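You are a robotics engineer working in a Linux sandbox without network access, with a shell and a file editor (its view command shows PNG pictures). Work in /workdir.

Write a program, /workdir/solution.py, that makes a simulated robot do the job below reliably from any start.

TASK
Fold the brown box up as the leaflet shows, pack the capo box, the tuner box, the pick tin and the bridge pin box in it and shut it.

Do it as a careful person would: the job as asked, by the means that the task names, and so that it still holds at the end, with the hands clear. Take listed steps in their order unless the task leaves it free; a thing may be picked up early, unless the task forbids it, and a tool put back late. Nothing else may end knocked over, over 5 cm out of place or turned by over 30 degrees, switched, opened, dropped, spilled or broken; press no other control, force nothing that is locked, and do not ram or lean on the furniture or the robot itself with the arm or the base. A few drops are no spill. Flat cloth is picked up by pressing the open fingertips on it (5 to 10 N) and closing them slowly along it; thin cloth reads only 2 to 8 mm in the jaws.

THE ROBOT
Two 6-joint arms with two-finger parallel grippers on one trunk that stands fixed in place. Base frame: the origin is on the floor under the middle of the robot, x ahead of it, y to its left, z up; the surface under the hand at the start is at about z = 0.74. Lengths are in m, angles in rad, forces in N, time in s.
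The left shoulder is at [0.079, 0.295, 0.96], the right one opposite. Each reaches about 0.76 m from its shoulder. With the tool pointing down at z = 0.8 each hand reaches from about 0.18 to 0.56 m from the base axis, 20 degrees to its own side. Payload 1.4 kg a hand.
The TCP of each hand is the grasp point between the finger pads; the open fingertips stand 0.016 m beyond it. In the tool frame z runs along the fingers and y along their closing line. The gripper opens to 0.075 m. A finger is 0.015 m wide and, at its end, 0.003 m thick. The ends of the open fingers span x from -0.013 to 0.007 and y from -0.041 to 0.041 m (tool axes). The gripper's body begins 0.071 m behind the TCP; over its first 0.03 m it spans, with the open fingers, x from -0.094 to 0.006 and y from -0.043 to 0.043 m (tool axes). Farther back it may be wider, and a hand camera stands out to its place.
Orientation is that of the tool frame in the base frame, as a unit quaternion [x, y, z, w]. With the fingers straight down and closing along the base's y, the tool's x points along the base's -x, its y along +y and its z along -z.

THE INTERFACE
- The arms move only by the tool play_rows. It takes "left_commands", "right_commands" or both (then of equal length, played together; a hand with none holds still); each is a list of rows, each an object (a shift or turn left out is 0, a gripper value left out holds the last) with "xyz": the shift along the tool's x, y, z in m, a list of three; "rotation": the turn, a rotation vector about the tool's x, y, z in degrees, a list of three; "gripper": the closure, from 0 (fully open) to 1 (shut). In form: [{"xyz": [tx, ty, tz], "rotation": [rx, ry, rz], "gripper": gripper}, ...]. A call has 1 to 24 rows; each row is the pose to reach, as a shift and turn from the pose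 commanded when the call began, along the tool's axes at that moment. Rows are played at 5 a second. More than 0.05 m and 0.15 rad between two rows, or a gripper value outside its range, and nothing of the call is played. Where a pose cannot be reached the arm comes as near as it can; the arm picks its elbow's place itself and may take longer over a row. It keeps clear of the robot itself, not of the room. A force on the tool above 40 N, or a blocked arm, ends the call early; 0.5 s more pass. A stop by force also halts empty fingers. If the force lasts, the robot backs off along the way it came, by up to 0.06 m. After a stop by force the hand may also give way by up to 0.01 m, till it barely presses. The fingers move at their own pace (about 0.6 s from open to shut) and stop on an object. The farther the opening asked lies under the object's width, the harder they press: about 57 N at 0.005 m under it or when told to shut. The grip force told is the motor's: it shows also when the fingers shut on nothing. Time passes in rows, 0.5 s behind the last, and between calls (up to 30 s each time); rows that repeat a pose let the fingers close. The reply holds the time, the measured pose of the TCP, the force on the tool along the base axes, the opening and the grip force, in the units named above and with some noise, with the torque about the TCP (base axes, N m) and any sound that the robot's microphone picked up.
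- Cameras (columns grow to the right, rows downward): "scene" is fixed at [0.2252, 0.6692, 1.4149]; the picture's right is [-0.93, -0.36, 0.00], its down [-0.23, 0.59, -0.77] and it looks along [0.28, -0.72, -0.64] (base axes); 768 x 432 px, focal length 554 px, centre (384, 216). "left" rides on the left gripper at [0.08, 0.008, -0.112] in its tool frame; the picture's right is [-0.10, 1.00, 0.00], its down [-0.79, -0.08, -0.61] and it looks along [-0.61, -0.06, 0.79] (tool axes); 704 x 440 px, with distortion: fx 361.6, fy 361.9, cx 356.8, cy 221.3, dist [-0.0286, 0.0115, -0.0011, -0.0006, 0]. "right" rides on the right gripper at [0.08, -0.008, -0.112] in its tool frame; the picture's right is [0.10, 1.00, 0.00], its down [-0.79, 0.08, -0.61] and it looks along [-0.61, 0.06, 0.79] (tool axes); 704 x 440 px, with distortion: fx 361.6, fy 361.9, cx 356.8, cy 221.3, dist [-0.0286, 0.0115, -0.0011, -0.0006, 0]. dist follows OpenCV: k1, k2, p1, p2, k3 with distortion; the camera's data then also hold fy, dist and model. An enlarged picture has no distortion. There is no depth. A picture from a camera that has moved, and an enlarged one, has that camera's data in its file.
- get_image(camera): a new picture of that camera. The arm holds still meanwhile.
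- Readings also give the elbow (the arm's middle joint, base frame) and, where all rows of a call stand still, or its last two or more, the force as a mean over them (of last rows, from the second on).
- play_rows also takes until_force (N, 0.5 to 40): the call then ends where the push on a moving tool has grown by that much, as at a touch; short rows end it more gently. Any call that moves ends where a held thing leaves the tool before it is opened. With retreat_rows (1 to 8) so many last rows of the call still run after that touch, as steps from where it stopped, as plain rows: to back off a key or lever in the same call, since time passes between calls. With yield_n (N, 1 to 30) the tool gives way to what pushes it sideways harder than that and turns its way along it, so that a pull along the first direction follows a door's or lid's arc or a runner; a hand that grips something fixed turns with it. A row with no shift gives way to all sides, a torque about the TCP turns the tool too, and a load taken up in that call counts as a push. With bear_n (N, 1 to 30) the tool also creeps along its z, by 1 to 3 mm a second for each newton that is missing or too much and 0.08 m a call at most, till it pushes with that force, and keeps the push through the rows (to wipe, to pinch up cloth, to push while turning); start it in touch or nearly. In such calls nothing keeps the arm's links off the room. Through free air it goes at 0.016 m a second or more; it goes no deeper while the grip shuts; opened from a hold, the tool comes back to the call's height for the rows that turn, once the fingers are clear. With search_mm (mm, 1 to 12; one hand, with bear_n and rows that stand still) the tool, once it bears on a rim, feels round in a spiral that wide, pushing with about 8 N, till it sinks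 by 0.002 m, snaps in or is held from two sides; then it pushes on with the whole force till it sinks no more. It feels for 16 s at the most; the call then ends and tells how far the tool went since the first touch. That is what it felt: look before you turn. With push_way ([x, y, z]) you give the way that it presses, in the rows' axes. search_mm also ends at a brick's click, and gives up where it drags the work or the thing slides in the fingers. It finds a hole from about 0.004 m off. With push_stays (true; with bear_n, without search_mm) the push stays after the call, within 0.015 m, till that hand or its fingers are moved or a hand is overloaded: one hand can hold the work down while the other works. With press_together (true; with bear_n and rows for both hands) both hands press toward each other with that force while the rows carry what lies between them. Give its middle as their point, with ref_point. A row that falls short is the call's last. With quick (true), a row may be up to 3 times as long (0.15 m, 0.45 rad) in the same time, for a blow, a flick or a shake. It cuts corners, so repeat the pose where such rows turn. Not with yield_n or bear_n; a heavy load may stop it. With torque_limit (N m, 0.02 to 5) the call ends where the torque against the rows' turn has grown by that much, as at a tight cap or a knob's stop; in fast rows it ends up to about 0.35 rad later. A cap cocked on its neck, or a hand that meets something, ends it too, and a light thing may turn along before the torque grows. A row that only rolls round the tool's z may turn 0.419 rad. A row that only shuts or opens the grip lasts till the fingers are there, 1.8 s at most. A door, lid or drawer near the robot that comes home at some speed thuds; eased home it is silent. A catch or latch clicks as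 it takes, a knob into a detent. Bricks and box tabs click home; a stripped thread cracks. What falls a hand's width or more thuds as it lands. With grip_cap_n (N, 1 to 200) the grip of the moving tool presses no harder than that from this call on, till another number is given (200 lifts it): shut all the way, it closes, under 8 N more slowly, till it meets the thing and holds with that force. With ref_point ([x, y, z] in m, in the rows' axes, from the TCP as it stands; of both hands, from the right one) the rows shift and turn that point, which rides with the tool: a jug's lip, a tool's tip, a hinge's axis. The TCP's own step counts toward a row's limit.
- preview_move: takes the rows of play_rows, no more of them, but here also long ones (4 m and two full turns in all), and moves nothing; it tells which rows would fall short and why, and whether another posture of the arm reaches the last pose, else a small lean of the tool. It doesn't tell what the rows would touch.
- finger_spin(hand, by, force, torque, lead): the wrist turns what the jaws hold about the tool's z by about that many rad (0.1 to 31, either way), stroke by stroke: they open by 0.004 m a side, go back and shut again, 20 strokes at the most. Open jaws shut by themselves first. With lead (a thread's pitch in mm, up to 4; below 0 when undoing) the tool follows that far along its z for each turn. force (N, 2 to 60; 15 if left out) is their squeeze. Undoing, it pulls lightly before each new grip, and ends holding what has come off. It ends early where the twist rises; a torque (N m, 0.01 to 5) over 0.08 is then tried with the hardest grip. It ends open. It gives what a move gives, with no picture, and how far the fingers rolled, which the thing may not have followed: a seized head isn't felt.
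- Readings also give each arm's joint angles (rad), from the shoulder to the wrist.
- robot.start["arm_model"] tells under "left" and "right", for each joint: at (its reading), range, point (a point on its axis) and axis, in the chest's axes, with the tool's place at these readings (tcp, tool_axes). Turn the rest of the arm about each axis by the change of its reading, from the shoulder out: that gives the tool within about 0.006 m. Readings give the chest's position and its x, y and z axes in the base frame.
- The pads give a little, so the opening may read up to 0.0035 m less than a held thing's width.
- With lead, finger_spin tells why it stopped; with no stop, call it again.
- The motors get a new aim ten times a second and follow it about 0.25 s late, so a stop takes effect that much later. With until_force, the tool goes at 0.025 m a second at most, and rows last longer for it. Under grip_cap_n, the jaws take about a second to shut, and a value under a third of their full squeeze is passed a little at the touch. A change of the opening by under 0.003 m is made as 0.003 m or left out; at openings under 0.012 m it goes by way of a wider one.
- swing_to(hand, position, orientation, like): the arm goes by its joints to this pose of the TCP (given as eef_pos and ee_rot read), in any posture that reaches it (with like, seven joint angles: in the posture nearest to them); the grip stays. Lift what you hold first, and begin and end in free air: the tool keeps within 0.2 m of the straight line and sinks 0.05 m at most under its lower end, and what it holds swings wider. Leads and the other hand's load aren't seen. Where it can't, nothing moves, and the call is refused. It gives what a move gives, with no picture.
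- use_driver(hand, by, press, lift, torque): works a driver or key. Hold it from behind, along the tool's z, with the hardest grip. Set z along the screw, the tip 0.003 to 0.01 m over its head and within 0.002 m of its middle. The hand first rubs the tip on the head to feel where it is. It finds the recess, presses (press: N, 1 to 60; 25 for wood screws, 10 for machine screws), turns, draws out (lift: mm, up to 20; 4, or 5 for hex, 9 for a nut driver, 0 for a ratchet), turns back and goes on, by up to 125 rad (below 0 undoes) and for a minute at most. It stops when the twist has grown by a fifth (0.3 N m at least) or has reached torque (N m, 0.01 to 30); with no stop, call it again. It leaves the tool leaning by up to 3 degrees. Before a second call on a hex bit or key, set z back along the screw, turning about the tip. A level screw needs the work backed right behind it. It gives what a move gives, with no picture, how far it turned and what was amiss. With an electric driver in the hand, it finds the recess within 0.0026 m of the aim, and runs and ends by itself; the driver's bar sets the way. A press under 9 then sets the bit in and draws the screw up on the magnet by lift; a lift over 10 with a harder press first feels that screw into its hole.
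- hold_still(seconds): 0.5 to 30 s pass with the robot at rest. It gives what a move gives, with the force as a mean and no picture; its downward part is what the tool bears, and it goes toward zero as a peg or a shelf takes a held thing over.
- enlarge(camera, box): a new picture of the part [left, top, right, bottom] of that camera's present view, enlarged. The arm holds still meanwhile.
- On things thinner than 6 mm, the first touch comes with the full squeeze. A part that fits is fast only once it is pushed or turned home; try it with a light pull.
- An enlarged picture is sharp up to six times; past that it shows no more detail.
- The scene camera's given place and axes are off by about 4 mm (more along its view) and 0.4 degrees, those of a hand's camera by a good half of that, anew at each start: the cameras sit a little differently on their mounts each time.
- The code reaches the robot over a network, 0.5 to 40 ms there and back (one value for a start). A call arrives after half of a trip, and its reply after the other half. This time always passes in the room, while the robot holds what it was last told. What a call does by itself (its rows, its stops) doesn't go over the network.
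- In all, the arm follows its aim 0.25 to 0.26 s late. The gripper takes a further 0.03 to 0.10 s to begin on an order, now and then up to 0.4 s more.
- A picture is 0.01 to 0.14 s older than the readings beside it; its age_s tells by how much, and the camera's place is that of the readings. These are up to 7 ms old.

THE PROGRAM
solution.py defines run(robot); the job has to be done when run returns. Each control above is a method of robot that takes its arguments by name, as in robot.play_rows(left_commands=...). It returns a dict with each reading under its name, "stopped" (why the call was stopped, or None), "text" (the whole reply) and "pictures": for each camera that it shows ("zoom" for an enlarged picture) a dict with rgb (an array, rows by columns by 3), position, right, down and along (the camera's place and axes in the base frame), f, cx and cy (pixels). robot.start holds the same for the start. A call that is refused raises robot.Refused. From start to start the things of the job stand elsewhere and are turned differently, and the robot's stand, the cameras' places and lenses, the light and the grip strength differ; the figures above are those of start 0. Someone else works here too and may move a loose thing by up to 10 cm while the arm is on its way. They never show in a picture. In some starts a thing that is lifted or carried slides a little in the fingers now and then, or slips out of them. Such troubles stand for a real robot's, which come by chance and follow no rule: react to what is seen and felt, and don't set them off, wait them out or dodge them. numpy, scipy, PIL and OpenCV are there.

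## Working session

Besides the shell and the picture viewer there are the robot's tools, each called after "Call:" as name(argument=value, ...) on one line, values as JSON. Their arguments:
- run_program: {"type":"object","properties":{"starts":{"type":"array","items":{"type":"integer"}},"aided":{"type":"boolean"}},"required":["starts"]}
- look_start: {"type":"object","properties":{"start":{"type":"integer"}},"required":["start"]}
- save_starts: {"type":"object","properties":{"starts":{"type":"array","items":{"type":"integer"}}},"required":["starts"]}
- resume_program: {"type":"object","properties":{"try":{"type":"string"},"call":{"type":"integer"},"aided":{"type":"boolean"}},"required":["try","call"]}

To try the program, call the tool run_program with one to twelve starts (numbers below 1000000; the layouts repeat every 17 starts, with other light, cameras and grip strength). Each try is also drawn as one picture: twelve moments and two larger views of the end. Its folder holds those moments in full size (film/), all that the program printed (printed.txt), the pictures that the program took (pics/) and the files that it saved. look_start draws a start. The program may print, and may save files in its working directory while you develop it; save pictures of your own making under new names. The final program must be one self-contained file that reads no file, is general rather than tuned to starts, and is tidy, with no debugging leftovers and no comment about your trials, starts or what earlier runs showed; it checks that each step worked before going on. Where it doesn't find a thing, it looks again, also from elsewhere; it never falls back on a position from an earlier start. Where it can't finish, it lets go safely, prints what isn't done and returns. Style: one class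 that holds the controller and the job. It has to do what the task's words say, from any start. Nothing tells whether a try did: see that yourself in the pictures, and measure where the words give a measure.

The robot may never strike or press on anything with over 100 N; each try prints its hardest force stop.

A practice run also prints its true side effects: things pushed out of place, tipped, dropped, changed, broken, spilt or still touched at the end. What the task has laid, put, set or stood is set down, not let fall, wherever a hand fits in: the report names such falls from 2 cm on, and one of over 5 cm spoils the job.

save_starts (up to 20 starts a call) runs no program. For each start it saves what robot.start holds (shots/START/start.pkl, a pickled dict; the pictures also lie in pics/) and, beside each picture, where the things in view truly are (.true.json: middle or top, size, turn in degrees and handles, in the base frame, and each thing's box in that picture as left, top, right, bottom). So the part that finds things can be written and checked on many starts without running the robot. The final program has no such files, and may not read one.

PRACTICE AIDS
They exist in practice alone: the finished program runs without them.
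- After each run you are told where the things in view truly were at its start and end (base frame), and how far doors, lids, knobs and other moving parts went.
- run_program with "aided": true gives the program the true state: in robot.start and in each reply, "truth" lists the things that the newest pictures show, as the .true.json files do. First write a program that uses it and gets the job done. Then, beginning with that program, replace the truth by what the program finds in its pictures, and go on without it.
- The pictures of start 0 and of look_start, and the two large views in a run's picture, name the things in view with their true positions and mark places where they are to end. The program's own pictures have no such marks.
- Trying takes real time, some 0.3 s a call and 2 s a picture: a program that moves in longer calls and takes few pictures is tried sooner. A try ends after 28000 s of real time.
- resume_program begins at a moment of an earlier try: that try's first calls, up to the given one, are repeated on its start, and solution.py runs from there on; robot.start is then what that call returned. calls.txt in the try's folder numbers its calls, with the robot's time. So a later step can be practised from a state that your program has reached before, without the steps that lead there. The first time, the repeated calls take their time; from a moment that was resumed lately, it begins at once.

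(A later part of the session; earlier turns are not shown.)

```bash
cd /workdir && cat fin/1geo.py fin/2poses.py
```

```text
"""Folds the brown mailer box as its leaflet shows, packs the four small things into it and shuts it.

The arms are first calibrated on the flat blank. After every step both hand cameras look at the box,
and a model of its fifteen panels is fitted to the pictures; that tells where the box is and what is
left to do.

Box frame: u runs from the front wall to the lid, v to the left, z up from the table. Spots on the box
are given in mm, poses in m, folds in degrees. Moves are written for the left hand (s = 1) and are
mirrored for the right one (s = -1).
"""
from contextlib import suppress

import cv2
import numpy as np
from scipy.ndimage import map_coordinates
from scipy.optimize import least_squares
from scipy.spatial.transform import Rotation

# ---------------------------------------------------------------------------------------- the robot
HAND = {1: "left", -1: "right"}
TABLE = 0.74
BODY = 0.166  # how far ahead the robot's body hangs over the table
TOUCH = TABLE + 0.0016  # where a fingertip seems to be that presses lightly on the blank
DOWN = np.diag([-1.0, 1.0, -1.0])
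MIRROR = np.diag([1.0, -1.0, 1.0, 1.0])
LIMITS = np.array([(-2.583, 3.019), (-1.536, 2.059), (0.035, 3.054), (-1.536, 1.536), (0.035, 3.107), (-2.059, 2.059)])
# The soft joints: stiffness (N m/rad), friction and sag (a fixed part and a part per N m), play and flex (per N m).
GAIN = np.array([80.0, 80, 80, 10, 10, 10])
STICK = np.radians([(0.26, 0.33, 0.75, 0.57, 0.55, 0.62), (0, 0.09, 0, 0.3, 0.9, 0)])
SAG = np.radians([(0.05, 0.15, -0.08, -0.1, 0.05, 0.05), (0, -0.03, 0, 0, -0.4, 0)])
PLAY = np.radians([0.17, 0.06, 0.02, 0.05, 0.04, 0.03])
FLEX = np.radians([0, 0.1, 0.05, 0.5, 0.4, 0])
MASSES = ((1.47, (0, 0, 0.13)), (0.98, (0.12, 0, 0.05)), (0.47, (0.03, 0, -0.05)), (0.4, (0, 0, 0)), (0.7, (-0.04, 0, -0.09)))
OPEN = 75
TIP = np.array([0.0005, 0, 0.015])
CORNER = np.array([0.006, 0, 0.015])
SLACK = (0, 0, 0)
# A finger from tip to root (mm): the tool's z, the x of its far edge, its thickness.
FINGER = np.array([(15, -5, 2.5), (-12, -29, 6), (-33, -52, 14), (-44, -72, 20), (-52, -94, 24), (-62, -94, 24)])
# Capsules round an arm (mm): link, both ends, radius, and whether it rides on the fingers.
SHELL = ((4, (3, 1, 12), (0, 12, -52), 8, 1), (4, (-3, 1, 12), (-88, 12, -52), 8, 1), (4, (2, 12, -62), (-90, 12, -62), 14, 1),
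         (4, (-44, -22, -80), (-44, 22, -80), 26, 0), (4, (-44, 0, -95), (-44, 0, -170), 32, 0),
         (4, (-44, 0, -123), (80, 0, -121), 9, 0), (4, (86, 0, -119), (88, 0, -122), 22, 0),
         (2, (-8, 0, 0), (9, 0, -60), 46, 0), (2, (6, 0, -50), (68, 0, -77), 37, 0), (1, (0, 0, 60), (250, 0, 62), 42, 0))
# Views for the calibration: the spot looked at (mm from the middle of the work place) and the hand's lean.
CALIBRATION = ((0, 20, 8, 8, 20), (40, 0, 45, 12, 0), (0, 0, 25, 10, -45), (-40, 30, 5, 30, 0), (-20, 20, 15, 35, 85),
               (40, 20, 6, 12, 115), (0, 0, 32, -3, 85), (60, 30, 38, 20, 45))

# ------------------------------------------------------------------------------------------ the box
HALF = 1.4  # half the card's thickness; the creases lie at that depth
# Panel: its parent, a point and the axis of their crease, its outline on the flat blank (left half, or left one of a pair).
PANELS = {
    "floor": (None, None, None, [(-69.1, 0), (-69.1, 86.5), (69, 86.5), (69, 0)]),
    "front": ("floor", (-69.1, 0), (0, 1), [(-69.1, 0), (-69.1, 86.6), (-114.1, 86.6), (-114.1, 0)]),
    "top": ("front", (-114.1, 0), (0, 1), [(-114.1, 0), (-114.1, 82.6), (-120.9, 82.6), (-120.9, 0)]),
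    "inner": ("top", (-120.9, 0), (0, 1), [(-120.9, 0), (-120.9, 82.6), (-162.3, 79.7), (-162.3, 64.5), (-165.2, 63),
                                           (-165.2, 31), (-162.3, 29), (-162.3, 0)]),
    "back": ("floor", (69, 0), (0, -1), [(69, 0), (69, 85.2), (114, 85.2), (114, 0)]),
    "lid": ("back", (114, 0), (0, -1), [(114, 0), (114, 81.8), (240, 81.8), (240, 0)]),
    "tuck": ("lid", (240, 0), (0, -1), [(240, 0), (240, 76.1), (276, 63.8), (276, 0)]),
    "side": ("floor", (0, 86.5), (1, 0), [(-65.7, 86.5), (-65.7, 130), (65.7, 130), (65.7, 86.5)]),
    "fear": ("side", (-65.7, 0), (0, 1), [(-65.7, 88.7), (-123.3, 88.7), (-123.3, 118.2), (-103.5, 128.1), (-65.7, 128.1)]),
    "bear": ("side", (65.7, 0), (0, -1), [(65.7, 88.7), (117.1, 88.7), (117.1, 118.2), (97.3, 128.1), (65.7, 128.1)]),
    "wing": ("lid", (0, 81.8), (1, 0), [(119.7, 81.8), (121.4, 87.5), (126, 94.1), (134.3, 101.9), (145.7, 109.7),
                                        (159.2, 116.9), (219.2, 116.9), (233, 81.8)]),
}
PARTS = [(name, s) for name, panel in PANELS.items() for s in ((1, -1) if panel[3][0][1] else (0,))]
CREASES = PARTS[1:]
ROLLING = 0.405  # the least x of the box that leaves a hand room before its front wall
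# Least and greatest x, y and yaw at which the arms work best on the flat blank, and on the tray's lid.
STATIONS = (((0.39, -0.04, -4), (0.405, 0.04, 4)), ((0.376, -0.03, -1), (0.384, 0.03, 1)))
# Thing: its size, the direction of its hue against the mat's (degrees) and the least strength of that hue, its row in the box.
ROWS = FORE, AFT = -26, 23
THINGS = {"capo box": ((72, 36, 18), 0, 0.32, FORE), "tuner box": ((62, 40, 18), 115, 0.28, AFT),
          "pick tin": ((55, 40, 16), 287, 0.5, AFT), "bridge pin box": ((50, 36, 16), 217, 0.2, FORE)}


# ----------------------------------------------------------------------------------------- geometry
def turn(vector):
    return cv2.Rodrigues(np.array(vector, float))[0]


def rot(axis, deg):
    return turn(np.radians(deg) * np.eye(3)["xyz".index(axis)])


def rotvec(r):
    return Rotation.from_matrix(r).as_rotvec()


def pose(p=(0, 0, 0), r=np.eye(3)):
    t = np.eye(4)
    t[:3, :3], t[:3, 3] = r, p
    return t


def inv(t):
    return pose(-t[:3, :3].T @ t[:3, 3], t[:3, :3].T)


def carry(t, points):
    return np.asarray(points, float) @ t[:3, :3].T + t[:3, 3]


def nudged(t, step):
    return t @ pose(step[:3], turn(step[3:6]))


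def between(a, b):
    """Shift and turn from one pose to another, along the first one's axes."""
    d = inv(a) @ b
    return np.r_[d[:3, 3], rotvec(d[:3, :3])]


def blend(a, b, share):
    return nudged(a, share * between(a, b))


def lying(x, y, yaw):
    return pose((x, y, TABLE), rot("z", yaw))


def place_of(t):
    return np.array([t[0, 3], t[1, 3], np.degrees(np.arctan2(t[1, 0], t[0, 0]))])


def mirrored(s, t):
    return MIRROR @ t @ MIRROR if s < 0 else t


def lean(side=0, front=0, spin=0):
    """Axes of a left hand that leans to its own side and to the front; spin 90 turns its camera to its own side."""
    return rot("y", -front) @ rot("x", -side) @ rot("z", -spin) @ DOWN


def at(spot, axes, point=TIP):
    """The tool pose with these axes that puts a point of the tool on a spot (mm)."""
    return pose(np.array(spot) / 1000 - axes @ point, axes)


def moved(t, u=0, v=0, z=0):
    return pose(np.array([u, v, z]) / 1000) @ t


def drawn_back(t, mm):
    return t @ pose((0, 0, -mm / 1000))


def viewing(spot, axes, mm):
    """The tool pose with these axes whose camera sees a spot from that far, clear of the fingers."""
    return at(spot, axes, (0.08, 0.008, -0.112) + rot("y", -22)[:, 2] * mm / 1000)


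def to(goal=None, push=None, gap=None):
    """A way point: pose, push (N, then N m) and opening (mm); what is left out stays as it was."""
    return goal, push, gap


def links(s, q):
    """Frames of upper arm, forearm, wrist, palm and tool for an arm's six joint angles."""
    d = np.degrees(q)
    upper = pose((0.06, 0.3 * s, 0.96), rot("z", -s * d[0])) @ pose((0.02, 0, 0), rot("y", d[1]))
    fore = upper @ pose((0, 0, 0.264), rot("y", d[2] - 90))
    wrist = fore @ pose((0.245, 0, 0.06), rot("y", d[3] - 90))
    palm = wrist @ pose((0, 0, -0.074), rot("x", s * (d[4] - 90)))
    return upper, fore, wrist, palm, palm @ pose(r=rot("z", s * d[5])) @ pose((-0.044, 0, -0.1663), DOWN)


def corrected(s, q, errors):
    """The tool's pose for joint angles, given the errors of the joints and of the shoulder's place."""
    return pose(errors[12:]) @ links(s, q + errors[:6])[-1]


def joints_for(s, t):
    """Joint angles for a tool pose, and their least margin (rad) to a limit; below 0 it is out of reach."""
    w = carry(t, (-0.044, 0, -0.1663)) - (0.06, 0.3 * s, 0.96)
    bearing = np.arctan2(w[1], w[0])
    m = rot("z", -np.degrees(bearing)) @ t[:3, :3] @ DOWN
    pitch, yaw, roll = np.arctan2(m[0, 2], m[2, 2]), -np.arcsin(np.clip(m[1, 2], -1, 1)), np.arctan2(m[1, 0], m[1, 1])
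    x, z = np.hypot(w[0], w[1]) - 0.02 + 0.074 * np.sin(pitch), w[2] + 0.074 * np.cos(pitch)
    a, b, span = 0.264, np.hypot(0.245, 0.06), np.hypot(x, z)
    bend = np.arccos(np.clip((span ** 2 - a * a - b * b) / (2 * a * b), -1, 1))
    shoulder = np.arctan2(x, z) - np.arctan2(b * np.sin(bend), a + b * np.cos(bend))
    elbow = bend + np.arctan2(0.06, 0.245)
    q = np.array([-s * bearing, shoulder, elbow, pitch + np.pi - shoulder - elbow, np.pi / 2 + s * yaw, s * roll])
    return q, min((q - LIMITS[:, 0]).min(), (LIMITS[:, 1] - q).min(), 5 * (a + b - 0.012 - span))


def within(s, q):
    """The tool pose at these joint angles, cut to what the arm can take."""
    return links(s, np.clip(q, LIMITS[:, 0] + (0.01, 0.01, 0.55, 0.01, 0.05, 0.01), LIMITS[:, 1] - 0.01))[-1]


def torques(s, q, push=np.zeros(6)):
    """Joint torques of the arm's own weight, and those that make a force and moment at the fingertips."""
    frames = upper, fore, wrist, palm, tool = links(s, q)
    points = np.array([(0.06, 0.3 * s, 0.96), upper[:3, 3], fore[:3, 3], wrist[:3, 3], palm[:3, 3], palm[:3, 3]])
    axes = np.array([(0, 0, -s), upper[:3, 1], upper[:3, 1], upper[:3, 1], s * palm[:3, 0], s * palm[:3, 2]])
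    weight = np.zeros(6)
    for i, (frame, (mass, middle)) in enumerate(zip(frames, MASSES)):
        arm = carry(frame, middle) - points
        weight[:i + 2] -= 9.81 * mass * (axes[:, 0] * arm[:, 1] - axes[:, 1] * arm[:, 0])[:i + 2]
    return weight, np.cross(axes, carry(tool, TIP) - points) @ push[:3] + axes @ push[3:]


def finger_points(gap, which=(1, -1)):
    """Points along the fingers' edges, in the tool frame."""
    z = np.r_[np.arange(15, -33, -1.0), np.arange(-33, -63, -3.0)]
    far, thick = (np.interp(-z, -FINGER[:, 0], FINGER[:, k]) for k in (1, 2))
    return np.vstack([np.column_stack([x + 0 * z, side * (gap / 2 + depth), z])
                      for side in which for x in (6, far, (6 + far) / 2) for depth in (0 * z, thick)]) / 1000


def hand_points(gap):
    """Points on the fingers, the gripper's body and the camera."""
    body = [(x, y, -75) for x in range(-94, 7, 20) for y in (-43, 0, 43)]
    camera = [(x, y, -112 + z) for x in (30, 65, 105) for y in (-22, 22) for z in (-20, 8)]
    return np.vstack([finger_points(gap)[::4], np.array(body + camera) / 1000])


def shell(s, q, gap):
    """Ends and radii of the capsules round an arm."""
    frames = links(s, q)
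    parts = [(carry(frames[link], (np.array([a, b]) + (0, rides * gap / 2, 0)) * (1, side, 1) / 1000), radius / 1000)
             for link, a, b, radius, rides in SHELL for side in (1, -1)[:1 + rides]]
    return np.array([part[0] for part in parts]), np.array([part[1] for part in parts])


def folded(name, folds):
    """Carries the flat blank's points of a (left) panel to their place at these folds."""
    parent, point, axis, _ = PANELS[name]
    if parent is None:
        return np.eye(4)
    p, r = np.array([*point, HALF]) / 1000, turn(np.radians(folds.get(name, 0)) * np.array([*axis, 0]))
    return folded(parent, folds) @ pose(p - r @ p, r)


def outline(name):
    points = np.array(PANELS[name][3], float)
    return points if points[0, 1] else np.vstack([points[1:-1], points[-2:0:-1] * (1, -1)])


def inside(polygon, points):
    a, b, x, y = polygon, np.roll(polygon, -1, 0), points[:, :1], points[:, 1:2]
    edge = a[:, 0] + (y - a[:, 1]) * (b[:, 0] - a[:, 0]) / (b[:, 1] - a[:, 1] + 1e-12)
    return (((a[:, 1] > y) != (b[:, 1] > y)) & (x < edge)).sum(1) % 2 == 1


def standoff(name, folds, points):
    """How far (mm) the nearest of these points stands off a panel's outer face."""
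    local = carry(inv(folded(name, folds)), points) * 1000
    return -local[inside(outline(name), local), 2].max(initial=-99)


def against(name, folds, spot, axes, gap=0.0, finger=0, clear=0.0):
    """The tool pose with a fingertip over a spot of a panel, and that finger just touching the panel's outer face."""
    frame = folded(name, folds)
    t = frame @ at((*spot, 0), frame[:3, :3].T @ axes, TIP + (0, finger * (gap / 2 + 1) / 1000, 0))
    off = standoff(name, folds, carry(t, finger_points(gap, (finger,) if finger else (1, -1))))
    return moved(t, *frame[:3, 2] * (min(off, 0) - clear))


def inward(name, folds):
    """The way (box frame) in which a push folds a panel further."""
    return folded(name, folds)[:3, 2]


def panel_frames(box, folds):
    """Frames of all panels, from the box's pose and the angles of its creases."""
    sides = {s: {name: angle for (name, side), angle in folds.items() if side in (0, s)} for s in (1, 0, -1)}
    return [box @ (MIRROR if s < 0 else np.eye(4)) @ folded(name, sides[s]) for name, s in PARTS]


def rim(name):
    """Points round a panel's edge (m) and the outward directions there."""
    corners, points, ways = outline(name), [], []
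    for a, b in zip(corners, np.roll(corners, -1, 0)):
        length = np.linalg.norm(b - a)
        way = np.array([a[1] - b[1], b[0] - a[0]]) / length
        way *= -1 if inside(corners, ((a + b) / 2 + 0.2 * way)[None])[0] else 1
        for share in np.arange(2.5, length - 2, 4) / length:
            points.append((*(a + share * (b - a)), HALF))
            ways.append((*way, 0))
    return np.array(points) / 1000, np.array(ways)


OUTLINES = [outline(name) for name, _ in PARTS]
CORNERS = [np.column_stack([corners, np.full(len(corners), HALF)]) / 1000 for corners in OUTLINES]
RIMS = [rim(name) for name, _ in PARTS]


# ----------------------------------------------------------------------------------------- pictures
def camera_pose(picture):
    u, _, v = np.linalg.svd(np.column_stack([picture[axis] for axis in ("right", "down", "along")]))
    return pose(picture["position"], u @ v)


def pixels(view, points):
    local = carry(inv(view["pose"]), points)
    return local[..., :2] / np.maximum(local[..., 2:], 0.01) * view["focal"] + view["centre"]


def rays(view, spots):
    return np.column_stack([(spots - view["centre"]) / view["focal"], np.ones(len(spots))]) @ view["pose"][:3, :3].T


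def sample(image, spots):
    return map_coordinates(image, [spots[..., 1], spots[..., 0]], order=1)


def fill(mask, spots, value=1):
    cv2.fillPoly(mask, [np.round(np.clip(spots, -4000, 4000) * 8).astype(np.int32)], value, shift=3)


def hull(spots):
    return cv2.convexHull(spots.astype(np.float32))[:, 0]


def view_of(picture, where):
    """A picture without distortion, its colours told against the green mat's, and how like card each pixel is."""
< truncated 52 characters >get("fy") or picture["f"]]), np.array([picture["cx"], picture["cy"]])
    rgb = np.asarray(picture["rgb"], np.float32)
    if picture.get("dist") is not None:
        rgb = cv2.undistort(rgb, np.vstack([np.column_stack([np.diag(focal), centre]), (0, 0, 1)]), np.array(picture["dist"]))
    rgb = cv2.GaussianBlur(rgb, (0, 0), 0.8) + 4
    hue, light = np.log(rgb[..., ::2] / rgb[..., 1:2]), rgb.mean(2)
    mat = (hue.mean(2) < -0.075) & (hue.mean(2) > -0.2) & (abs(hue[..., 0] + 0.08) < 0.13) & (light > 60)
    green = np.median(hue[mat], 0) if mat.sum() > 2000 else np.array([-0.1, -0.12])
    hue -= green
    depth = np.clip((hue - (0.24, -0.12)) @ (0.16, -0.26) / 0.093, 0, 1)
    off = np.linalg.norm(hue - (0.24, -0.12) - depth[..., None] * (0.16, -0.26), axis=2)
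    card = np.clip((0.12 - off) / 0.05, -1, 1) * (light > 38)
    bare = (np.linalg.norm(hue, axis=2) < 0.1) & (light > 0.4 * np.median(light))
    other = cv2.morphologyEx(np.float32(~bare & (card < 0)), cv2.MORPH_OPEN, np.ones((5, 5)))
    return dict(pose=where, focal=focal, centre=centre, hue=hue, white=-green @ (1, 1j), light=light, card=np.float32(card), bare=np.float32(bare),
                other=other, free=np.ones_like(light))


def cluttered(views, points):
    """Which points may lie in something other than the box: one picture shows such a thing there, and none the bare mat."""
    bare, other = (np.any([sample(view[kind], pixels(view, points)) > 0.5 for view in views], 0) for kind in ("bare", "other"))
    return other & ~bare


def hits(frames, origin, ways):
    """How far along each ray every panel is met."""
    found = np.full((len(frames), len(ways)), np.inf)
    for k, (frame, corners) in enumerate(zip(frames, OUTLINES)):
        start, way = carry(inv(frame), origin) * 1000, ways @ frame[:3, :3] * 1000
        far = (HALF - start[2]) / (way[:, 2] + 1e-9)
        met = (far > 0) & inside(corners + 0.4 * np.sign(corners - corners.mean(0)), start + far[:, None] * way)
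        found[k, met] = far[met]
    return found


def covered(views, frames):
    """How well the panels' shadows in the pictures cover the card and nothing else."""
    corners, total = [carry(frame, points) for frame, points in zip(frames, CORNERS)], 0
    for view in views:
        card = view["card"][::2, ::2]
        mask = np.zeros(card.shape, np.uint8)
        for spots in np.split(pixels(view, np.vstack(corners)) / 2, np.cumsum([len(c) for c in corners])[:-1]):
            fill(mask, spots)
        total += cv2.sumElems(cv2.multiply(card, mask, dtype=cv2.CV_32F))[0]
    return total


def contour(view, frames, reach):
    """The model's outline in a picture: panel and place of each point, its normal, and where card ends near it (else nan)."""
    owner = np.concatenate([np.full(len(points), k) for k, (points, _) in enumerate(RIMS)])
    local, ways = (np.vstack(part) for part in zip(*RIMS))
    axes, origins = np.array(frames)[owner, :3, :3], np.array(frames)[owner, :3, 3]

    def seen(points):
        return pixels(view, np.einsum("nij,nj->ni", axes, points) + origins)
    middle = seen(local)
    along = seen(local + np.cross(ways, (0, 0, 0.001))) - middle
    normal = along[:, ::-1] * (1, -1) / np.linalg.norm(along, axis=1)[:, None]
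    normal *= np.sign(((seen(local + 0.001 * ways) - middle) * normal).sum(1))[:, None]
    local[:, 2] += np.sign(((seen(local + (0, 0, 0.001)) - middle) * normal).sum(1)) * HALF / 1000
    spots = seen(local)
    keep = np.all([sample(view["free"], spots + d * normal) > 0.99 for d in (-4, 0, 4)], 0)
    for d in (1.5, 4):
        keep &= np.isinf(hits(frames, view["pose"][:3, 3], rays(view, spots + d * normal)).min(0))
    owner, local, spots, normal = owner[keep], local[keep], spots[keep], normal[keep]
    steps = np.arange(-reach - 3, reach + 3.1, 0.5)
    line = spots[:, None] + steps[:, None] * normal[:, None]
    red, card, steps = sample(view["hue"][..., 0], line), sample(view["card"], line), steps[6:-6]
    drop = (red[:, 4:-8] - red[:, 8:-4]) * (card[:, :-12] > -0.5) * (card[:, 12:] < 0)
    best = np.argmax(drop * np.exp(-0.5 * (steps / reach) ** 2), 1)
    near = np.maximum(drop, 0) ** 2 * (abs(steps - steps[best, None]) < 1.6)
    shift = np.where(near.max(1, initial=0) > 0.07 ** 2, near @ steps / (near.sum(1) + 1e-9), np.nan)
    return owner, local, normal, spots + shift[:, None] * normal


def misses(view, frames, marks):
    """How far (pixels) the model's outline points lie off the edges that were found for them."""
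    owner, local, normal, found = marks
    frames = np.array(frames)[owner]
    return ((pixels(view, np.einsum("nij,nj->ni", frames[:, :3, :3], local) + frames[:, :3, 3]) - found) * normal).sum(1)


def fitted(model, start, spread, reaches):
    """Fits the numbers of a model (they give views and panel frames) to the edges.

    Gives the numbers, their inverse covariance in units of the spread, and each panel's share of outline found."""
    x = np.zeros(len(start))
    for reach in reaches:
        views, frames = model(start + x * spread)
        marks = [contour(view, frames, reach) for view in views]

        def errors(numbers):
            views, frames = model(start + numbers * spread)
            return np.concatenate([misses(view, frames, mark) for view, mark in zip(views, marks)])
        error = errors(x)
        found = np.isfinite(error)
        slope = np.column_stack([errors(x + 0.01 * e) - error for e in np.eye(len(x))])[found] / 0.01
        error, step = error[found], np.zeros(len(x))
        for _ in range(6):
            weight = 1 / (max(0.6, reach / 5) ** 2 + (error + slope @ step) ** 2) / 2
            sureness = (slope.T * weight) @ slope + np.eye(len(x))
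            step = -np.linalg.solve(sureness, slope.T @ (weight * error) + x)
        x += step
    owner, good = np.concatenate([mark[0] for mark in marks]), abs(np.nan_to_num(errors(x), nan=9)) < 1.5
    return start + x * spread, sureness, [np.bincount(owner, share, len(PARTS)) for share in (good, None)]


def find_blank(view):
    """Where the flat blank lies by one picture: x, y, yaw, and the share of it that is seen to match."""
    cell, best = 0.004, (0.4, 0, 0, -1)
    x, y = np.meshgrid(np.arange(-0.15, 1.0, cell), np.arange(-0.65, 0.65, cell), indexing="ij")
    table = sample(view["card"], pixels(view, np.dstack([x, y, np.full_like(x, TABLE + 0.003)])))
    for yaw in np.arange(-44, 45, 2):
        shape = np.zeros((161, 161), np.uint8)
        for frame, corners in zip(panel_frames(lying(0, 0, yaw), {}), CORNERS):
            fill(shape, carry(frame, corners)[:, 1::-1] / cell + 80)
        score = cv2.matchTemplate(table, 2 * shape.astype(np.float32) - cv2.dilate(shape, np.ones((13, 13))), cv2.TM_CCORR)
        i, j = np.unravel_index(score.argmax(), score.shape)
        if score[i, j] / shape.sum() > best[3]:
            best = (x[i + 80, 0], y[0, j + 80], yaw, score[i, j] / shape.sum())
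    return best


def searched(score, start, steps, ranges):
    """The numbers that score best: each is tried over its range, if it has one, and in ever finer steps."""
    best, top = np.array(start, float), score(start)
    for fineness in (1, 1, 0.4, 0.4, 0.15):
        for k, step in enumerate(steps):
            for values in (ranges[k] * (fineness == 1), best[k] + fineness * step * np.array([-2, -1, 1, 2] if step else [])):
                for value in values:
                    trial = np.r_[best[:k], value, best[k + 1:]]
                    gain = score(trial) - top
                    if gain > 0:
                        best, top = trial, top + gain
    return best


def block(place, size):
    return carry(place, [np.multiply(size, (x, y, z)) / 1000 for x in (-0.5, 0.5) for y in (-0.5, 0.5) for z in (0, 1)])


def patches(view, name):
    """Outlines of the patches in a thing's colour: as it is, and as glare fades it toward white."""
    _, shade, strength, _ = THINGS[name]
    hue, way = view["hue"] @ (1, 1j), np.exp(1j * np.radians(shade))
    colour, white = hue / way, view["white"]
    pure = (colour.real > strength) & (abs(colour.imag) < 0.36 * colour.real)
    faded = (hue - white) * abs(2 * strength * way - white) / (2 * strength * way - white)
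    faded = (faded.real > -0.05) & (abs(faded.imag) < 0.06 + 0.25 * faded.real) & (abs(hue) > 0.11)
    for mask in (pure, pure | faded):
        mask = np.uint8(mask & (view["light"] > 12) & (view["free"] > 0))
        mask = cv2.morphologyEx(cv2.morphologyEx(mask, cv2.MORPH_CLOSE, np.ones((3, 3))), cv2.MORPH_OPEN, np.ones((3, 3)))
        for patch in cv2.findContours(mask, cv2.RETR_EXTERNAL, cv2.CHAIN_APPROX_SIMPLE)[0]:
            x, y, width, height = cv2.boundingRect(patch)
            if pure[y:y + height, x:x + width].mean() > 0.05:
                yield hull(patch[:, 0])


def find_thing(view, name):
    """The patch of a picture that is most like a thing: its misfit (mm), its pose, and its size as it lies."""
    length, width, height = THINGS[name][0]
    ways = np.array([(np.cos(a), np.sin(a)) for a in np.linspace(0, 2 * np.pi, 32, endpoint=False)]).T
    eye, best = view["pose"][:3, 3], (np.inf, None, None)
    for spots in patches(view, name):
        ray = rays(view, (spots.min(0) + spots.max(0))[None] / 2)[0]
        far = (TABLE + 0.01 - eye[2]) / ray[2]
        middle, mm = eye + far * ray, 1000 * far / view["focal"][0]
        if not (far > 0 and 0.1 < middle[0] < 0.8 and abs(middle[1]) < 0.6 and 400 < cv2.contourArea(spots) * mm ** 2 < 6000):
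            continue
        for size, doubt in (((length, width, height), 0), ((length, height, width), 0.6)):
            def errors(x):
                over = (spots @ ways).max(0) - (pixels(view, block(lying(*x), size)) @ ways).max(0)
                return (over - np.clip(over.mean(), -1, 2)) * mm
            for yaw in (0, 60, 120):
                fit = least_squares(errors, (*middle[:2], yaw), x_scale=(0.001, 0.001, 2), method="lm", max_nfev=60)
                best = min(best, (doubt + np.sqrt(np.mean(fit.fun ** 2)), lying(*fit.x), size), key=lambda match: match[0])
    return best


# -------------------------------------------------------------- the left hand's poses on the box (mm)
def on_floor(z, v=22):
    """A fingertip on the floor."""
    return at((0, v, z), lean(31, 10))


def on_blank_edge(tilt, out=0, up=0):
    """A pad on the edge of the flat blank, which is tipped up about the far side's crease."""
    v, z = (216.5 + out) * rot("z", tilt)[:2, 0]
    return at((-20, v - 86.5, z + up), lean(6 - tilt / 4, 3 + 0.4 * tilt), CORNER + (0, OPEN / 2000, 0))


def on_side(angle, force):
    """The outer finger under a side wall, folding it."""
    gap, folds = np.interp(angle, (30, 70), (24, 13)), {"side": angle}
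    t = against("side", folds, (0, 118), lean(np.interp(angle, (15, 90, 140, 160), (52, 35, 30, 22)), 12), gap, 1)
    return to(moved(t, z=max(0, 6 - 1000 * carry(t, TIP + (0, gap / 2000, 0))[2])), force * inward("side", folds), gap)


def on_ear(name, angle, force=0, clear=0, up=0):
    """The shut fingers on an ear of the upright side wall."""
    folds = {"side": 86, name: angle}
    u, leaning, spins = (105, (8, 19), (0, 50, 60)) if name == "bear" else (-105, (6, 10), (105, 75, 60))
    t = against(name, folds, (u, 112), lean(*leaning, np.interp(angle, (0, 90, 150), spins)), clear=clear)
    return to(moved(t, z=up), force * inward(name, folds), 0)


def beside_wall(angle, force=0, clear=0, up=0):
    """The shut fingers on the outside of the upright side wall."""
    t = against("side", {"side": angle}, (0, 112), lean(8, 15), clear=clear)
    return to(moved(t, z=up), force * inward("side", {"side": angle}), 0)


def side_grip(u=40):
    return folded("side", {"side": 89}) @ at((u, 108.5, HALF), rot("x", -90) @ lean(0, 21))


def inner_grip(front=0, top=0, inner=0):
    return folded("inner", {"front": front, "top": top, "inner": inner}) @ at((-142, 46, HALF), rot("y", -90) @ lean(22, 0, 90))


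def profile(front, top, inner, high, low):
    """Outer points (u, z): that high on the front wall, its top's two corners, that far along the inner wall."""
    folds = {"front": front, "top": top, "inner": inner}
    spots = (("front", -69.1 - high), ("front", -114.1), ("top", -120.9), ("inner", -120.9 - low))
    return np.array([1000 * carry(folded(name, folds), (u / 1000, 0, 0))[::2] for name, u in spots])


def jaws(point, tilt, gap, push=SLACK):
    """Jaws across the front wall, the rear fingertip at a point (u, z)."""
    return to(at((point[0], 42, point[1]), rot("y", -tilt) @ lean(18, 0, 90), TIP + (0, gap / 2000, 0)), push, gap)


def raising(front, force=0, clear=0):
    """The shut fingers under the front wall."""
    points, (across, along) = profile(front, 2, 57, 36, 0), rot("z", 27).T[:2, :2]
    tip = points[0] + across * (((points[:3] - points[0]) @ across - (2.5, 3.5, 4)).min() - clear)
    return jaws(tip + max(0, 8 - tip[1]) * along / along[1], 27, 0, force * rot("y", -min(35, 90 - front))[:, 0])


def rolling(front, top, inner, tilt, loose, push=SLACK, clear=0):
    """One finger before the front wall and one on the inner wall."""
    points, total = profile(front, top, inner, 0, 30), front + top + inner
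    across, wall, face = (rot("z", angle)[:2, 0] for angle in (tilt, 90 - front, 90 - total))
    tip = points[3] - face * (clear + 2.5 * max(0, np.sin(np.radians(total - tilt))))
    return jaws(tip, tilt, max(0, (tip - points[0]) @ wall / (across @ wall) + loose), push)


def on_top(z, force=0, v=50):
    """The shut fingers over the top of the rolled front wall."""
    return to(at((-62, v, z), lean(22, 3)), (0.1 * force, -0.15 * force, -force), 0)


def front_grip():
    return at((-65.7, 55, 22), lean(30, -2, 90))


def lid_grip(name, folds, spot, side=42, off=0):
    """Jaws across the lid or one of its flaps, coming from the side."""
    return folded(name, folds) @ at((*spot, HALF + off), rot("y", 90) @ lean(side, 0, 90))


def under_lid(back, lid, force=0):
    """The lower finger under the lid's wing, raising the back wall."""
    folds, share = {"back": back, "lid": lid}, np.clip((back + lid - 15) / 70, 0, 1)
    axes = blend(pose(r=lean(52, 18)), pose(r=lean(42, 0, 90)), share)[:3, :3]
    return to(against("wing", folds, (165 + 23 * share, 100), axes, 32, 1), force * inward("wing", folds), 32)


def straddling(back, lid):
    """Open jaws with one finger behind the back wall and the other on the lid."""
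    folds, points = {"back": back, "lid": lid}, finger_points(OPEN, (-1,))
    poses = [against("back", folds, (105, 0), lean(57, 0, spin), OPEN, 1) for spin in range(0, 90, 2)]
    return poses[max(0, np.argmax([standoff("lid", folds, carry(t, points)) < 0 for t in poses]) - 1)]


def on_tuck(lid, tuck, clear=0):
    return against("tuck", {"back": 90, "lid": lid, "tuck": tuck}, (265, 0), lean(22, 35, 90), clear=clear)


def on_lid(lid, clear=0):
    return against("lid", {"back": 90, "lid": lid}, (226, 0), lean(22, 20, 90), clear=clear)
```

```bash
cd /workdir && sed -n 1,400p fin/3class.py
```

```text
class BoxPacker:
    def __init__(self, robot):
        self.robot, self.last = robot, robot.start
        self.command = {s: links(s, self.joints(s))[-1] for s in HAND}
        self.mount = {s: inv(self.command[s]) @ camera_pose(self.last["pictures"][HAND[s]]) for s in HAND}
        self.errors = {s: np.zeros(15) for s in HAND}  # of the joints (6), the camera's mount (6) and the shoulder's place (3)
        self.goal, self.push = dict(self.command), {s: np.zeros(6) for s in HAND}
        self.gap = {s: self.opening(s) for s in HAND}
        self.box, self.folds, self.worked = lying(0.4, 0, 0), dict.fromkeys(CREASES, 0.0), ()
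        self.clicks, self.carrying = 0, False
        self.stages = ["tray_steps", "lid_steps", "packing_steps", "shutting_steps"]
        self.views, self.things, self.tries, self.table_edge = [], {}, {}, 0

    # ------------------------------------------------------------------------------------- the arms
    def joints(self, s):
        return np.delete(np.array(self.last[HAND[s] + "_joint angles"]), 2)

    def opening(self, s):
        return 1000 * self.last[HAND[s] + "_finger_gap"]

    def lag(self, s):
        return joints_for(s, self.command[s])[0] - self.joints(s)

    def posture(self, s):
        """The joint angles with their flex and play."""
        return self.joints(s) + FLEX * torques(s, self.joints(s))[0] - PLAY * np.tanh(self.lag(s) / 0.003)

    def tool(self, s):
        """Where the tool truly is."""
        return corrected(s, self.posture(s), self.errors[s])

    def motors(self, s, t):
        """The joint readings at which the tool truly has this pose, and their margin."""
        q, margin = joints_for(s, pose(-self.errors[s][12:]) @ t)
        return q - self.errors[s][:6] - FLEX * torques(s, q)[0], margin

    def placed(self, s, t):
        return self.box @ mirrored(s, t)

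    def local(self, s, t):
        return mirrored(s, inv(self.box) @ t)

    def here(self, s):
        return self.local(s, self.goal[s])

    def call(self, control, **arguments):
        try:
            reply = getattr(self.robot, control)(**arguments)
        except self.robot.Refused as refusal:
            raise RuntimeError(refusal)
        self.last = {**self.last, **reply}
        self.clicks += reply["text"].partition("heard")[2].count("click")
        return reply

    def play(self, rows, gaps):
        """Plays poses and openings. Card may slide out of the jaws; any other stop is trouble."""
        while any(rows.values()):
            commands = {}
            for s in rows:
                steps = [between(self.command[s], t) for t in rows[s][:24]]
                commands[HAND[s] + "_commands"] = [
                    {"xyz": step[:3].tolist(), "rotation": np.degrees(step[3:]).tolist(),
                     **({"gripper": float(np.clip(1 - gaps[s][k] / OPEN, 0, 1))} if s in gaps else {})} for k, step in enumerate(steps)]
            reply, played = self.call("play_rows", **commands), 24
            self.command.update({s: rows[s][:24][-1] for s in rows})
            if reply["stopped"] or "short by" in reply["text"]:
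                self.command = {s: links(s, self.joints(s))[-1] for s in HAND}
                if self.carrying or "left the tool" not in (reply["stopped"] or ""):
                    raise RuntimeError(reply["stopped"] or "a pose was out of reach")
                played = int(reply["stopped"].split()[3]) - 1
                other = {s: [self.aim(s, self.goal[s], self.push[s])] * len(next(iter(rows.values()))) for s in HAND if s not in rows}
                rows, gaps = {**rows, **other}, {s: gaps.get(s) or [self.gap[s]] * len(next(iter(rows.values()))) for s in HAND}
            rows, gaps = ({s: values[played:] for s, values in table.items()} for table in (rows, gaps))
            rows, gaps = self.in_short_rows(rows, gaps)

    def in_short_rows(self, rows, gaps):
        """Halves the steps that are too long for one row."""
        k = 0
        while k < len(next(iter(rows.values()))):
            before = {s: rows[s][k - 1] if k else self.command[s] for s in rows}
            if max(max(np.linalg.norm(between(before[s], rows[s][k]).reshape(2, 3), axis=1) / (0.048, 0.147)) for s in rows) < 1:
                k += 1
                continue
            for s in rows:
                rows[s].insert(k, blend(before[s], rows[s][k], 0.5))
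            for values in gaps.values():
                values.insert(k, values[max(k - 1, 0)])
        return rows, gaps

    def aim(self, s, t, push, lead=0):
        """The command that brings the soft arm to a pose and makes it push there; lead gets moving joints over their friction."""
        q = self.motors(s, t)[0]
        weight, load = torques(s, q, push)
        return within(s, q + load / GAIN + SAG[0] + SAG[1] * weight + lead * (0.9 * (STICK[0] + STICK[1] * abs(weight)) + PLAY))

    def move(self, s, mine, others=(), step=15, swing=0.09, rest=0):
        """Leads this hand and the other through way points (box frame), by at most step (mm) and swing (rad) a row."""
        paths = {hand: list(path) for hand, path in ((s, mine), (-s, others)) if len(path)}
        legs, states = max(map(len, paths.values())), {}
        for hand, path in paths.items():
            states[hand] = [(self.goal[hand], self.push[hand], self.gap[hand])]
            for point in path + [to()] * (legs - len(path)):
                goal, push, gap = point if isinstance(point, tuple) else to(point)
                if push is not None:
                    push = (np.r_[push, 0, 0, 0][:6] * (1, hand, 1, hand, 1, hand)).reshape(2, 3) @ self.box[:3, :3].T
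                new = (None if goal is None else self.placed(hand, goal), None if push is None else push.ravel(), gap)
                states[hand].append(tuple(old if value is None else value for old, value in zip(states[hand][-1], new)))
        counts = np.ones(legs)
        for path in states.values():
            for k, (a, b) in enumerate(zip(path, path[1:])):
                shift, angle = np.linalg.norm(between(a[0], b[0]).reshape(2, 3), axis=1)
                counts[k] = max(counts[k], 1000 * shift / step, angle / swing, np.linalg.norm(a[1] - b[1]) / 2, abs(a[2] - b[2]) / 25)
        rows, gaps = {}, {}
        for hand, path in states.items():
            rows[hand], openings, before, lead = [], [], self.joints(hand), np.zeros(6)
            for a, b, count in zip(path, path[1:], np.ceil(counts - 1e-6)):
                for share in np.arange(1, count + 1) / count:
                    goal, push = blend(a[0], b[0], share), a[1] + share * (b[1] - a[1])
                    q = self.motors(hand, goal)[0]
                    moving = abs(q - before) > 0.0015
                    lead, before = np.where(moving, np.sign(q - before), lead / 2), np.where(moving, q, before)
                    rows[hand].append(self.aim(hand, goal, push, lead))
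                    openings.append(a[2] + share * (b[2] - a[2]))
            rows[hand] += [self.aim(hand, goal, push, 0.6 * lead)] * rest
            if any(state[2] != self.gap[hand] for state in path):
                gaps[hand] = openings + openings[-1:] * rest
            self.goal[hand], self.push[hand], self.gap[hand] = path[-1]
        self.play(*self.in_short_rows(rows, gaps))

    def travel(self, s, mine, others=None):
        """Goes through free air, joint by joint, to a way point for this hand and one for the other."""
        paths = []
        for hand, point in ((s, mine), (-s, others)):
            paths.append([])
            if point is not None:
                goal, _, gap = point if isinstance(point, tuple) else to(point)
                start, end = (joints_for(hand, t)[0] for t in (self.goal[hand], self.placed(hand, goal)))
                count = 1 + int(max(abs(end - start)) / 0.4) if others is None else 4
                paths[-1] = [to(self.local(hand, links(hand, q)[-1]), SLACK, gap) for q in np.linspace(start, end, count + 1)[1:]]
        self.move(s, *paths, step=35, swing=0.14, rest=1)

    def swing(self, s, t):
        """Sends an arm by its joints to a pose (box frame), whatever it was told before."""
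        self.goal[s], self.push[s] = self.placed(s, t), np.zeros(6)
        self.command[s] = self.aim(s, self.goal[s], self.push[s])
        self.call("swing_to", hand=HAND[s], position=self.command[s][:3, 3].tolist(),
                  orientation=Rotation.from_matrix(self.command[s][:3, :3]).as_quat().tolist(),
                  like=np.insert(joints_for(s, self.command[s])[0], 2, 0).tolist())

    def settle(self, *hands):
        """Coaxes free hands to within a millimetre of their goals."""
        for _ in range(5):
            rows = {}
            for s in hands:
                if np.linalg.norm(carry(self.tool(s), TIP) - carry(self.goal[s], TIP)) > 0.001:
                    off, weight = self.motors(s, self.goal[s])[0] - self.motors(s, self.tool(s))[0], torques(s, self.joints(s))[0]
                    edge = np.sign(off) * (SAG[0] + SAG[1] * weight) + 0.85 * (STICK[0] + STICK[1] * abs(weight))
                    lead = np.sign(off) * np.maximum(edge, np.sign(off) * self.lag(s))
                    rows[s] = [within(s, self.joints(s) + np.where(abs(off) > 0.001, off + lead, self.lag(s)))]
            if rows:
                self.play(*self.in_short_rows(rows, {}))

    def grip(self, s, what=None, thickness=0, force=200):
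        """Shuts the jaws with at most that force, and makes sure that they hold something that thick (mm)."""
        self.call("play_rows", grip_cap_n=force, **{HAND[s] + "_commands": [{"gripper": 1.0}] * 2})
        self.gap[s] = 0
        if what:
            self.holds(s, what, thickness)

    def holds(self, s, what, thickness):
        if not max(1, thickness - 4.5) < self.opening(s) < thickness + 4:
            raise RuntimeError(f"the {what} is not in the {HAND[s]} hand")

    def let_go(self):
        """Slackens and opens both hands where they are, and draws them back, or else sideways, out of the work."""
        self.carrying = False
        for s in HAND:
            self.goal[s], self.push[s], self.gap[s] = self.tool(s), np.zeros(6), self.opening(s)
        with suppress(RuntimeError):
            self.move(1, [to(), to()], [to(), to()])
            self.move(1, *([to(gap=min(OPEN, self.gap[s] + 24)), to()] for s in HAND), rest=1)
        stuck = sorted(HAND, key=lambda hand: -self.goal[hand][2, 3])
        for s in stuck * 2:
            if s not in stuck:
                continue
            self.goal[s] = self.tool(s)
            back = drawn_back(self.here(s), 55)
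            if carry(self.placed(s, back), hand_points(self.gap[s]))[:, 0].min() < BODY:
                back = moved(self.here(s), v=90, z=5)
            with suppress(RuntimeError):
                self.move(s, [back, moved(back, v=20, z=40)])
                self.travel(s, self.lookout(s))
                stuck.remove(s)
        for s in HAND:
            with suppress(RuntimeError):
                self.swing(s, self.lookout(s))

    # ---------------------------------------------------------------------------------- the cameras
    def view(self, s):
        """A new picture of a hand's camera (0: the scene's), with the arms blanked out."""
        name = HAND.get(s, "scene")
        picture = self.call("get_image", camera=name)["pictures"][name]
        view = view_of(picture, self.tool(s) @ nudged(self.mount[s], self.errors[s][6:12]) if s else camera_pose(picture))
        for hand in HAND:
            tool = self.tool(hand)
            for (a, b), radius in zip(*shell(hand, joints_for(hand, tool)[0], self.opening(hand))):
                for point in np.linspace(a, b, 12):
                    depth = carry(inv(view["pose"]), point)[2]
                    if depth > 1.5 * radius + 0.01:
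                        spot = np.clip(pixels(view, point), -4000, 4000).astype(int).tolist()
                        cv2.circle(view["free"], spot, int(view["focal"][0] * radius / depth) + 3, 0, -1)
            for finger in (1, -1):
                points = carry(tool, finger_points(self.opening(hand), (finger,)))
                if carry(inv(view["pose"]), points)[:, 2].min() > 0.02:
                    fill(view["free"], hull(pixels(view, points)), 0)
        for kind in ("card", "bare", "other"):
            view[kind] *= view["free"]
        return view

    def calibrate(self):
        """Learns each arm's joint errors and camera mount from views of the flat blank and from touches on it."""
        self.box = lying(0, 0, 0)
        for s in HAND:
            self.swing(s, at((220, 430, 220), lean(10, 10, 20)))
        x, y, yaw, _ = find_blank(self.view(0))
        flat, spread = panel_frames(np.eye(4), {}), np.repeat([0.05, 0.002, 0.005, 0.006], [6, 3, 3, 3])
        blank, sights, touches, numbers = np.array([x, y, yaw]), [], [], np.zeros(33)

        def meaning(numbers):
            return lying(*blank + numbers[:3] * (0.05, 0.05, 5)), dict(zip(HAND, numbers[3:].reshape(2, -1) * spread))

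        def errors(numbers):
            box, arms = meaning(numbers)
            return np.concatenate([weight @ between(box @ seen, corrected(s, q, arms[s]) @ nudged(self.mount[s], arms[s][6:12]))
                                   for s, q, seen, weight in sights]
                                  + [[(carry(corrected(s, q, arms[s]), finger_points(0))[:, 2].min() - TOUCH) / 0.0006 for s, q in touches], numbers])
        for s in HAND:
            for u, v, *leaning in CALIBRATION:
                self.travel(s, to(viewing((420 + u, 500 * s * y + v, 0), lean(*leaning), 300), gap=0))
                view = self.view(s)
                guess = inv(lying(*find_blank(view)[:3])) @ view["pose"]
                scale = np.repeat([0.03, 0.08], 3)
                step, sureness, (found, sought) = fitted(lambda n: ([{**view, "pose": nudged(guess, n)}], flat), np.zeros(6), scale, (24, 16, 8, 4, 2))
                if found.sum() > max(60, 0.7 * sought.sum()):
                    doubt = np.linalg.inv(sureness) * np.outer(scale, scale) + np.diag(np.repeat([0.0006, 0.002], 3) ** 2)
                    sights.append((s, self.posture(s), nudged(guess, step), np.linalg.inv(np.linalg.cholesky(doubt))))
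                    numbers = least_squares(errors, numbers, loss="soft_l1", f_scale=2).x
                    self.errors = meaning(numbers)[1]
            self.travel(s, at((220, 430, 220), lean(10, 10, 20)))
        good = np.linalg.norm(errors(numbers)[:-33].reshape(-1, 6), axis=1) < 7
        if any(sum(ok for ok, sight in zip(good, sights) if sight[0] == s) < 6 for s in HAND):
            raise RuntimeError("the views of the blank do not agree")
        self.box = meaning(numbers)[0]
        self.table_edge = self.box[0, 3] - 0.165
        for axes in (lean(45, 12), lean(20, 5, 90)):
            spot = at((400 - 1000 * self.box[0, 3], 60, 0), axes)
            self.travel(1, *[to(moved(spot, z=50), gap=0)] * 2)
            self.move(1, *[[moved(spot, z=15), to(spot, (0, 0, -3))]] * 2, step=10, rest=2)
            touches += [(s, self.posture(s)) for s in HAND]
            self.move(1, *[[to(moved(spot, z=15), SLACK), moved(spot, z=50)]] * 2, step=20)
        self.box, self.errors = meaning(least_squares(errors, numbers, loss="soft_l1", f_scale=2).x)

    def lookout(self, s, side=22, far=380):
        """A pose from which a hand sees the whole box."""
        middle = 1000 * carry(self.box, (0.03, 0, 0)) * (1, s, 0)
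        return self.local(s, lying(0, 0, 0) @ mirrored(s, viewing((np.clip(middle[0], 370, 480), middle[1] + 20, 15), lean(side, 10, 60), far)))

    def look(self):
        """Finds the box and the angles of its creases anew, starting from what they are believed to be."""
        for side, far in ((22, 380), (10, 420), (32, 420)):
            self.travel(1, *(to(self.lookout(s, side, far), gap=0) for s in HAND))
            views = [self.view(s) for s in HAND]
            belief = np.r_[place_of(self.box), [self.folds[crease] for crease in CREASES]]
            lost = far > 380
            loose = np.array([int(name in self.worked or lost and (not self.clicks or name in "back lid wing tuck")) for name, _ in CREASES])

            def frames(numbers):
                return panel_frames(lying(*numbers[:3]), dict(zip(CREASES, numbers[3:])))

            def score(numbers):
                return covered(views, frames(numbers)) - 0.5 * abs(numbers - belief)[3:].sum()
            places = belief[:3] + np.mgrid[-3:4, -3:4, -3:4].reshape(3, -1).T * (0.04, 0.04, 20) if lost else [belief[:3]]
            rough = max(places, key=lambda place: score(np.r_[place, belief[3:]]))
            rough = searched(lambda place: score(np.r_[place, belief[3:]]), rough, (0.015, 0.015, 5), [[]] * 3)
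            rough = searched(score, np.r_[rough, belief[3:]], np.r_[0.005, 0.005, 2, 6 * loose], [[]] * 3 + [[0, 20, 45, 70, 90] * k for k in loose])
            numbers, _, (found, sought) = fitted(
                lambda n: ([{**view, "pose": nudged(view["pose"], step)} for view, step in zip(views, n[-12:].reshape(2, 6))], frames(n)),
                np.r_[rough, np.zeros(12)], np.r_[0.005, 0.005, 2, 2 + 3 * loose, np.tile(np.repeat([0.001, 0.003], 3), 2)], (6, 4, 3, 2))
            if found.sum() > max(80, 0.7 * sought.sum()):
                self.box, self.folds, self.views = lying(*numbers[:3]), dict(zip(CREASES, numbers[3:])), views
                return
        raise RuntimeError("the box is not to be seen")

    def expect(self, s=0, **folds):
        """Notes the angles at which creases should now stand."""
        self.folds.update({(name, s if (name, s) in CREASES else 0): angle for name, angle in folds.items()})

    def fold(self, name, s=0):
        return self.folds[name, s]

    def lid_folds(self, **others):
        return {"back": self.fold("back"), "lid": self.fold("lid"), **others}

    # -------------------------------------------------------------------------------------- folding
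    def under_body(self):
        """How far (mm) the flat blank's front end reaches in under the robot's body."""
        return 1000 * (BODY - carry(self.box, [(-0.165, v, 0) for v in (-0.08, 0.08)])[:, 0].min())

    def slide_blank(self, mm):
        """Drags the flat blank away from the robot, under a fingertip of each hand; it follows them about half the way."""
        spot = moved(on_floor(4, 60), u=350 - 1000 * self.box[0, 3])
        self.travel(1, *[to(moved(spot, z=60), gap=0)] * 2)
        self.move(1, *[[moved(spot, z=10), to(spot, (0, 0, -4))]] * 2, rest=1)
        self.box = moved(self.box, u=2 * mm)
        self.move(1, *[[to(spot, (3, 0, -4))]] * 2, step=10, rest=2)
        self.move(1, *[[to(moved(spot, z=6), SLACK), moved(spot, z=50)]] * 2)
        self.box = moved(self.box, u=-mm)

    def tip_blank(self, s):
        """Pins the far side wall down and tips the blank up by its near edge: that creases the far side and lifts the near one."""
        def pin(z):
            return at((-20, 102, z), lean(33, 0, 90), CORNER)

        def tipping(tilt):
            squeeze, lift = np.interp(tilt, (0, 15), (4.5, 9)), np.interp(tilt, (0, 20), (0, 1.8))
            return to(on_blank_edge(tilt), rot("x", tilt) @ (0, -squeeze, lift))
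        self.travel(s, to(on_blank_edge(0, 8, 70), gap=OPEN), to(pin(70), gap=OPEN))
        if self.fold("side", -s) > 10:
            self.move(-s, [pin(15), pin(3), to(push=(0, 0, -22))], step=10)
            return
        self.move(s, [on_blank_edge(0, 7, 15)], [pin(15)], rest=1)
        self.settle(1, -1)
        self.move(s, [on_blank_edge(0, 4), to(push=(0, 0, -4))], [pin(3), to(push=(0, 0, -22))], step=6)
        self.move(s, [to(on_blank_edge(0), (0, -4.5, -4))], step=2, rest=1)
        self.move(s, [tipping(tilt) for tilt in (0.5, 2, 5, *range(9, 46, 4), 39, 33, 27, 21)])
        self.move(s, [to(on_blank_edge(19), SLACK), on_blank_edge(19, 25)])
        self.expect(-s, side=18)

    def fold_side(self, s):
        """Folds a side wall well past upright, so that it springs back to upright; works where along it the arms reach best."""
        middle = self.box
        self.box = middle @ pose((np.clip(0.39 - middle[0, 3], -0.04, 0.045), 0, 0))
        try:
            self.turn_side(s)
        finally:
            self.box = middle

    def turn_side(self, s):
        def under(v, z):
            return at((0, v, z), lean(52, 12), TIP + (0, 0.013, 0))
        hold, start = [on_floor(4), to(push=(0, 0, -20))], max(34, self.fold("side", s))
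        if self.fold("side", s) < 9:
            self.tip_blank(s)
            self.move(s, [to(under(150, 50), gap=24), under(140, 12), under(116, 10)], swing=0.14)
            self.move(-s, [to(push=SLACK), moved(self.here(-s), z=50), to(on_floor(56), gap=0), *hold])
        else:
            self.travel(s, to(under(150, 80), gap=24), to(on_floor(80), gap=0))
            low = 4.5 + min(15, max(0, self.fold("side", s) - 15) / 4)
            self.move(s, [under(137, 16), under(137, low + 2)], [on_floor(13), *hold], step=20)
            self.move(s, [under(137, low)])
            self.settle(s)
            self.move(s, [under(128, low + 0.5), under(120, low + 3)], step=5)
        angles = (*np.arange(start, 95, 8), 98, 109, 120, 131, 142, 150, 157)
        self.move(s, [on_side(angle, np.interp(angle, (90, 130, 142, 157), (5, 7, 11, 23))) for angle in angles], rest=2)
        for force in (27, 30):
            if carry(self.tool(s), TIP)[2] > TABLE + 0.0145:
                self.move(s, [on_side(157, force)], rest=2)
        self.move(s, [on_side(angle, max(0, angle - 90) / 10) for angle in (130, 115, 100, 88)] + [moved(on_side(85, 0)[0], v=15, z=30)])
        self.move(s, [moved(self.here(s), z=30)], [to(push=SLACK), on_floor(75, 40)], step=25)
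        self.expect(s, side=86, fear=-22, bear=-22)

    def fold_ears(self, s):
        """Turns both ears of a side wall in, well past square, and stands the wall up again."""
        ears = [name for name in ("fear", "bear") if self.fold(name, s) < 68]
        starts = {name: min(self.fold(name, s), 40) - 18 for name in ears}
        self.travel(s, on_ear(ears[0], starts[ears[0]], 0, 10, 55) if ears else beside_wall(70, 0, 10, 55), to(on_floor(80), gap=0))
        self.move(-s, [on_floor(13), on_floor(4), to(push=(0, 0, -12))], step=25)
        for name, start in starts.items():
            self.move(s, [on_ear(name, start, 0, 10, 45), on_ear(name, start, 0, 8)], step=30, swing=0.14)
            self.move(s, [on_ear(name, angle, np.interp(angle, (-30, 20, 60, 160), (0.5, 1.5, 1.2, 1.3)))
                          for angle in np.linspace(start + 20, 160, 10)], swing=0.14, rest=1)
            self.move(s, [on_ear(name, angle) for angle in (120, 95, 70)] + [on_ear(name, 65, up=45)], step=30, swing=0.14)
            self.expect(s, **{name: 85})
        self.move(s, [beside_wall(70, 0, 10, 40), beside_wall(70, 0, 8), beside_wall(92, 3)], step=25, swing=0.14, rest=1)
        self.move(s, [beside_wall(80, 0, 5), beside_wall(80, 0, 5, 55)], [to(), to(push=SLACK), on_floor(75, 40)], step=25)
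        self.expect(s, side=87)

    def take_side(self, s, other=None, u=40):
        """Takes the box by a side wall, while the other hand goes to a way point."""
        self.travel(s, to(drawn_back(side_grip(u), 65), gap=40), other)
        self.move(s, [side_grip(u)], step=25)
        self.grip(s, "side wall", 2.8)

    def crease_ends(self, s):
        """Lifts the box by a side wall, so that the other hand gets at the flat front end; creases back, inner and front wall."""
        def arched(pitch, back=0):
            """The floor with its front raised and the back wall folded, drawn nearer, while the tuck's end rests on the table."""
            hinge, nearer = np.array([69, 0, HALF]) / 1000, 2 * pitch + (1000 * self.box[0, 3] - 382) * min(1, pitch / 32)
```

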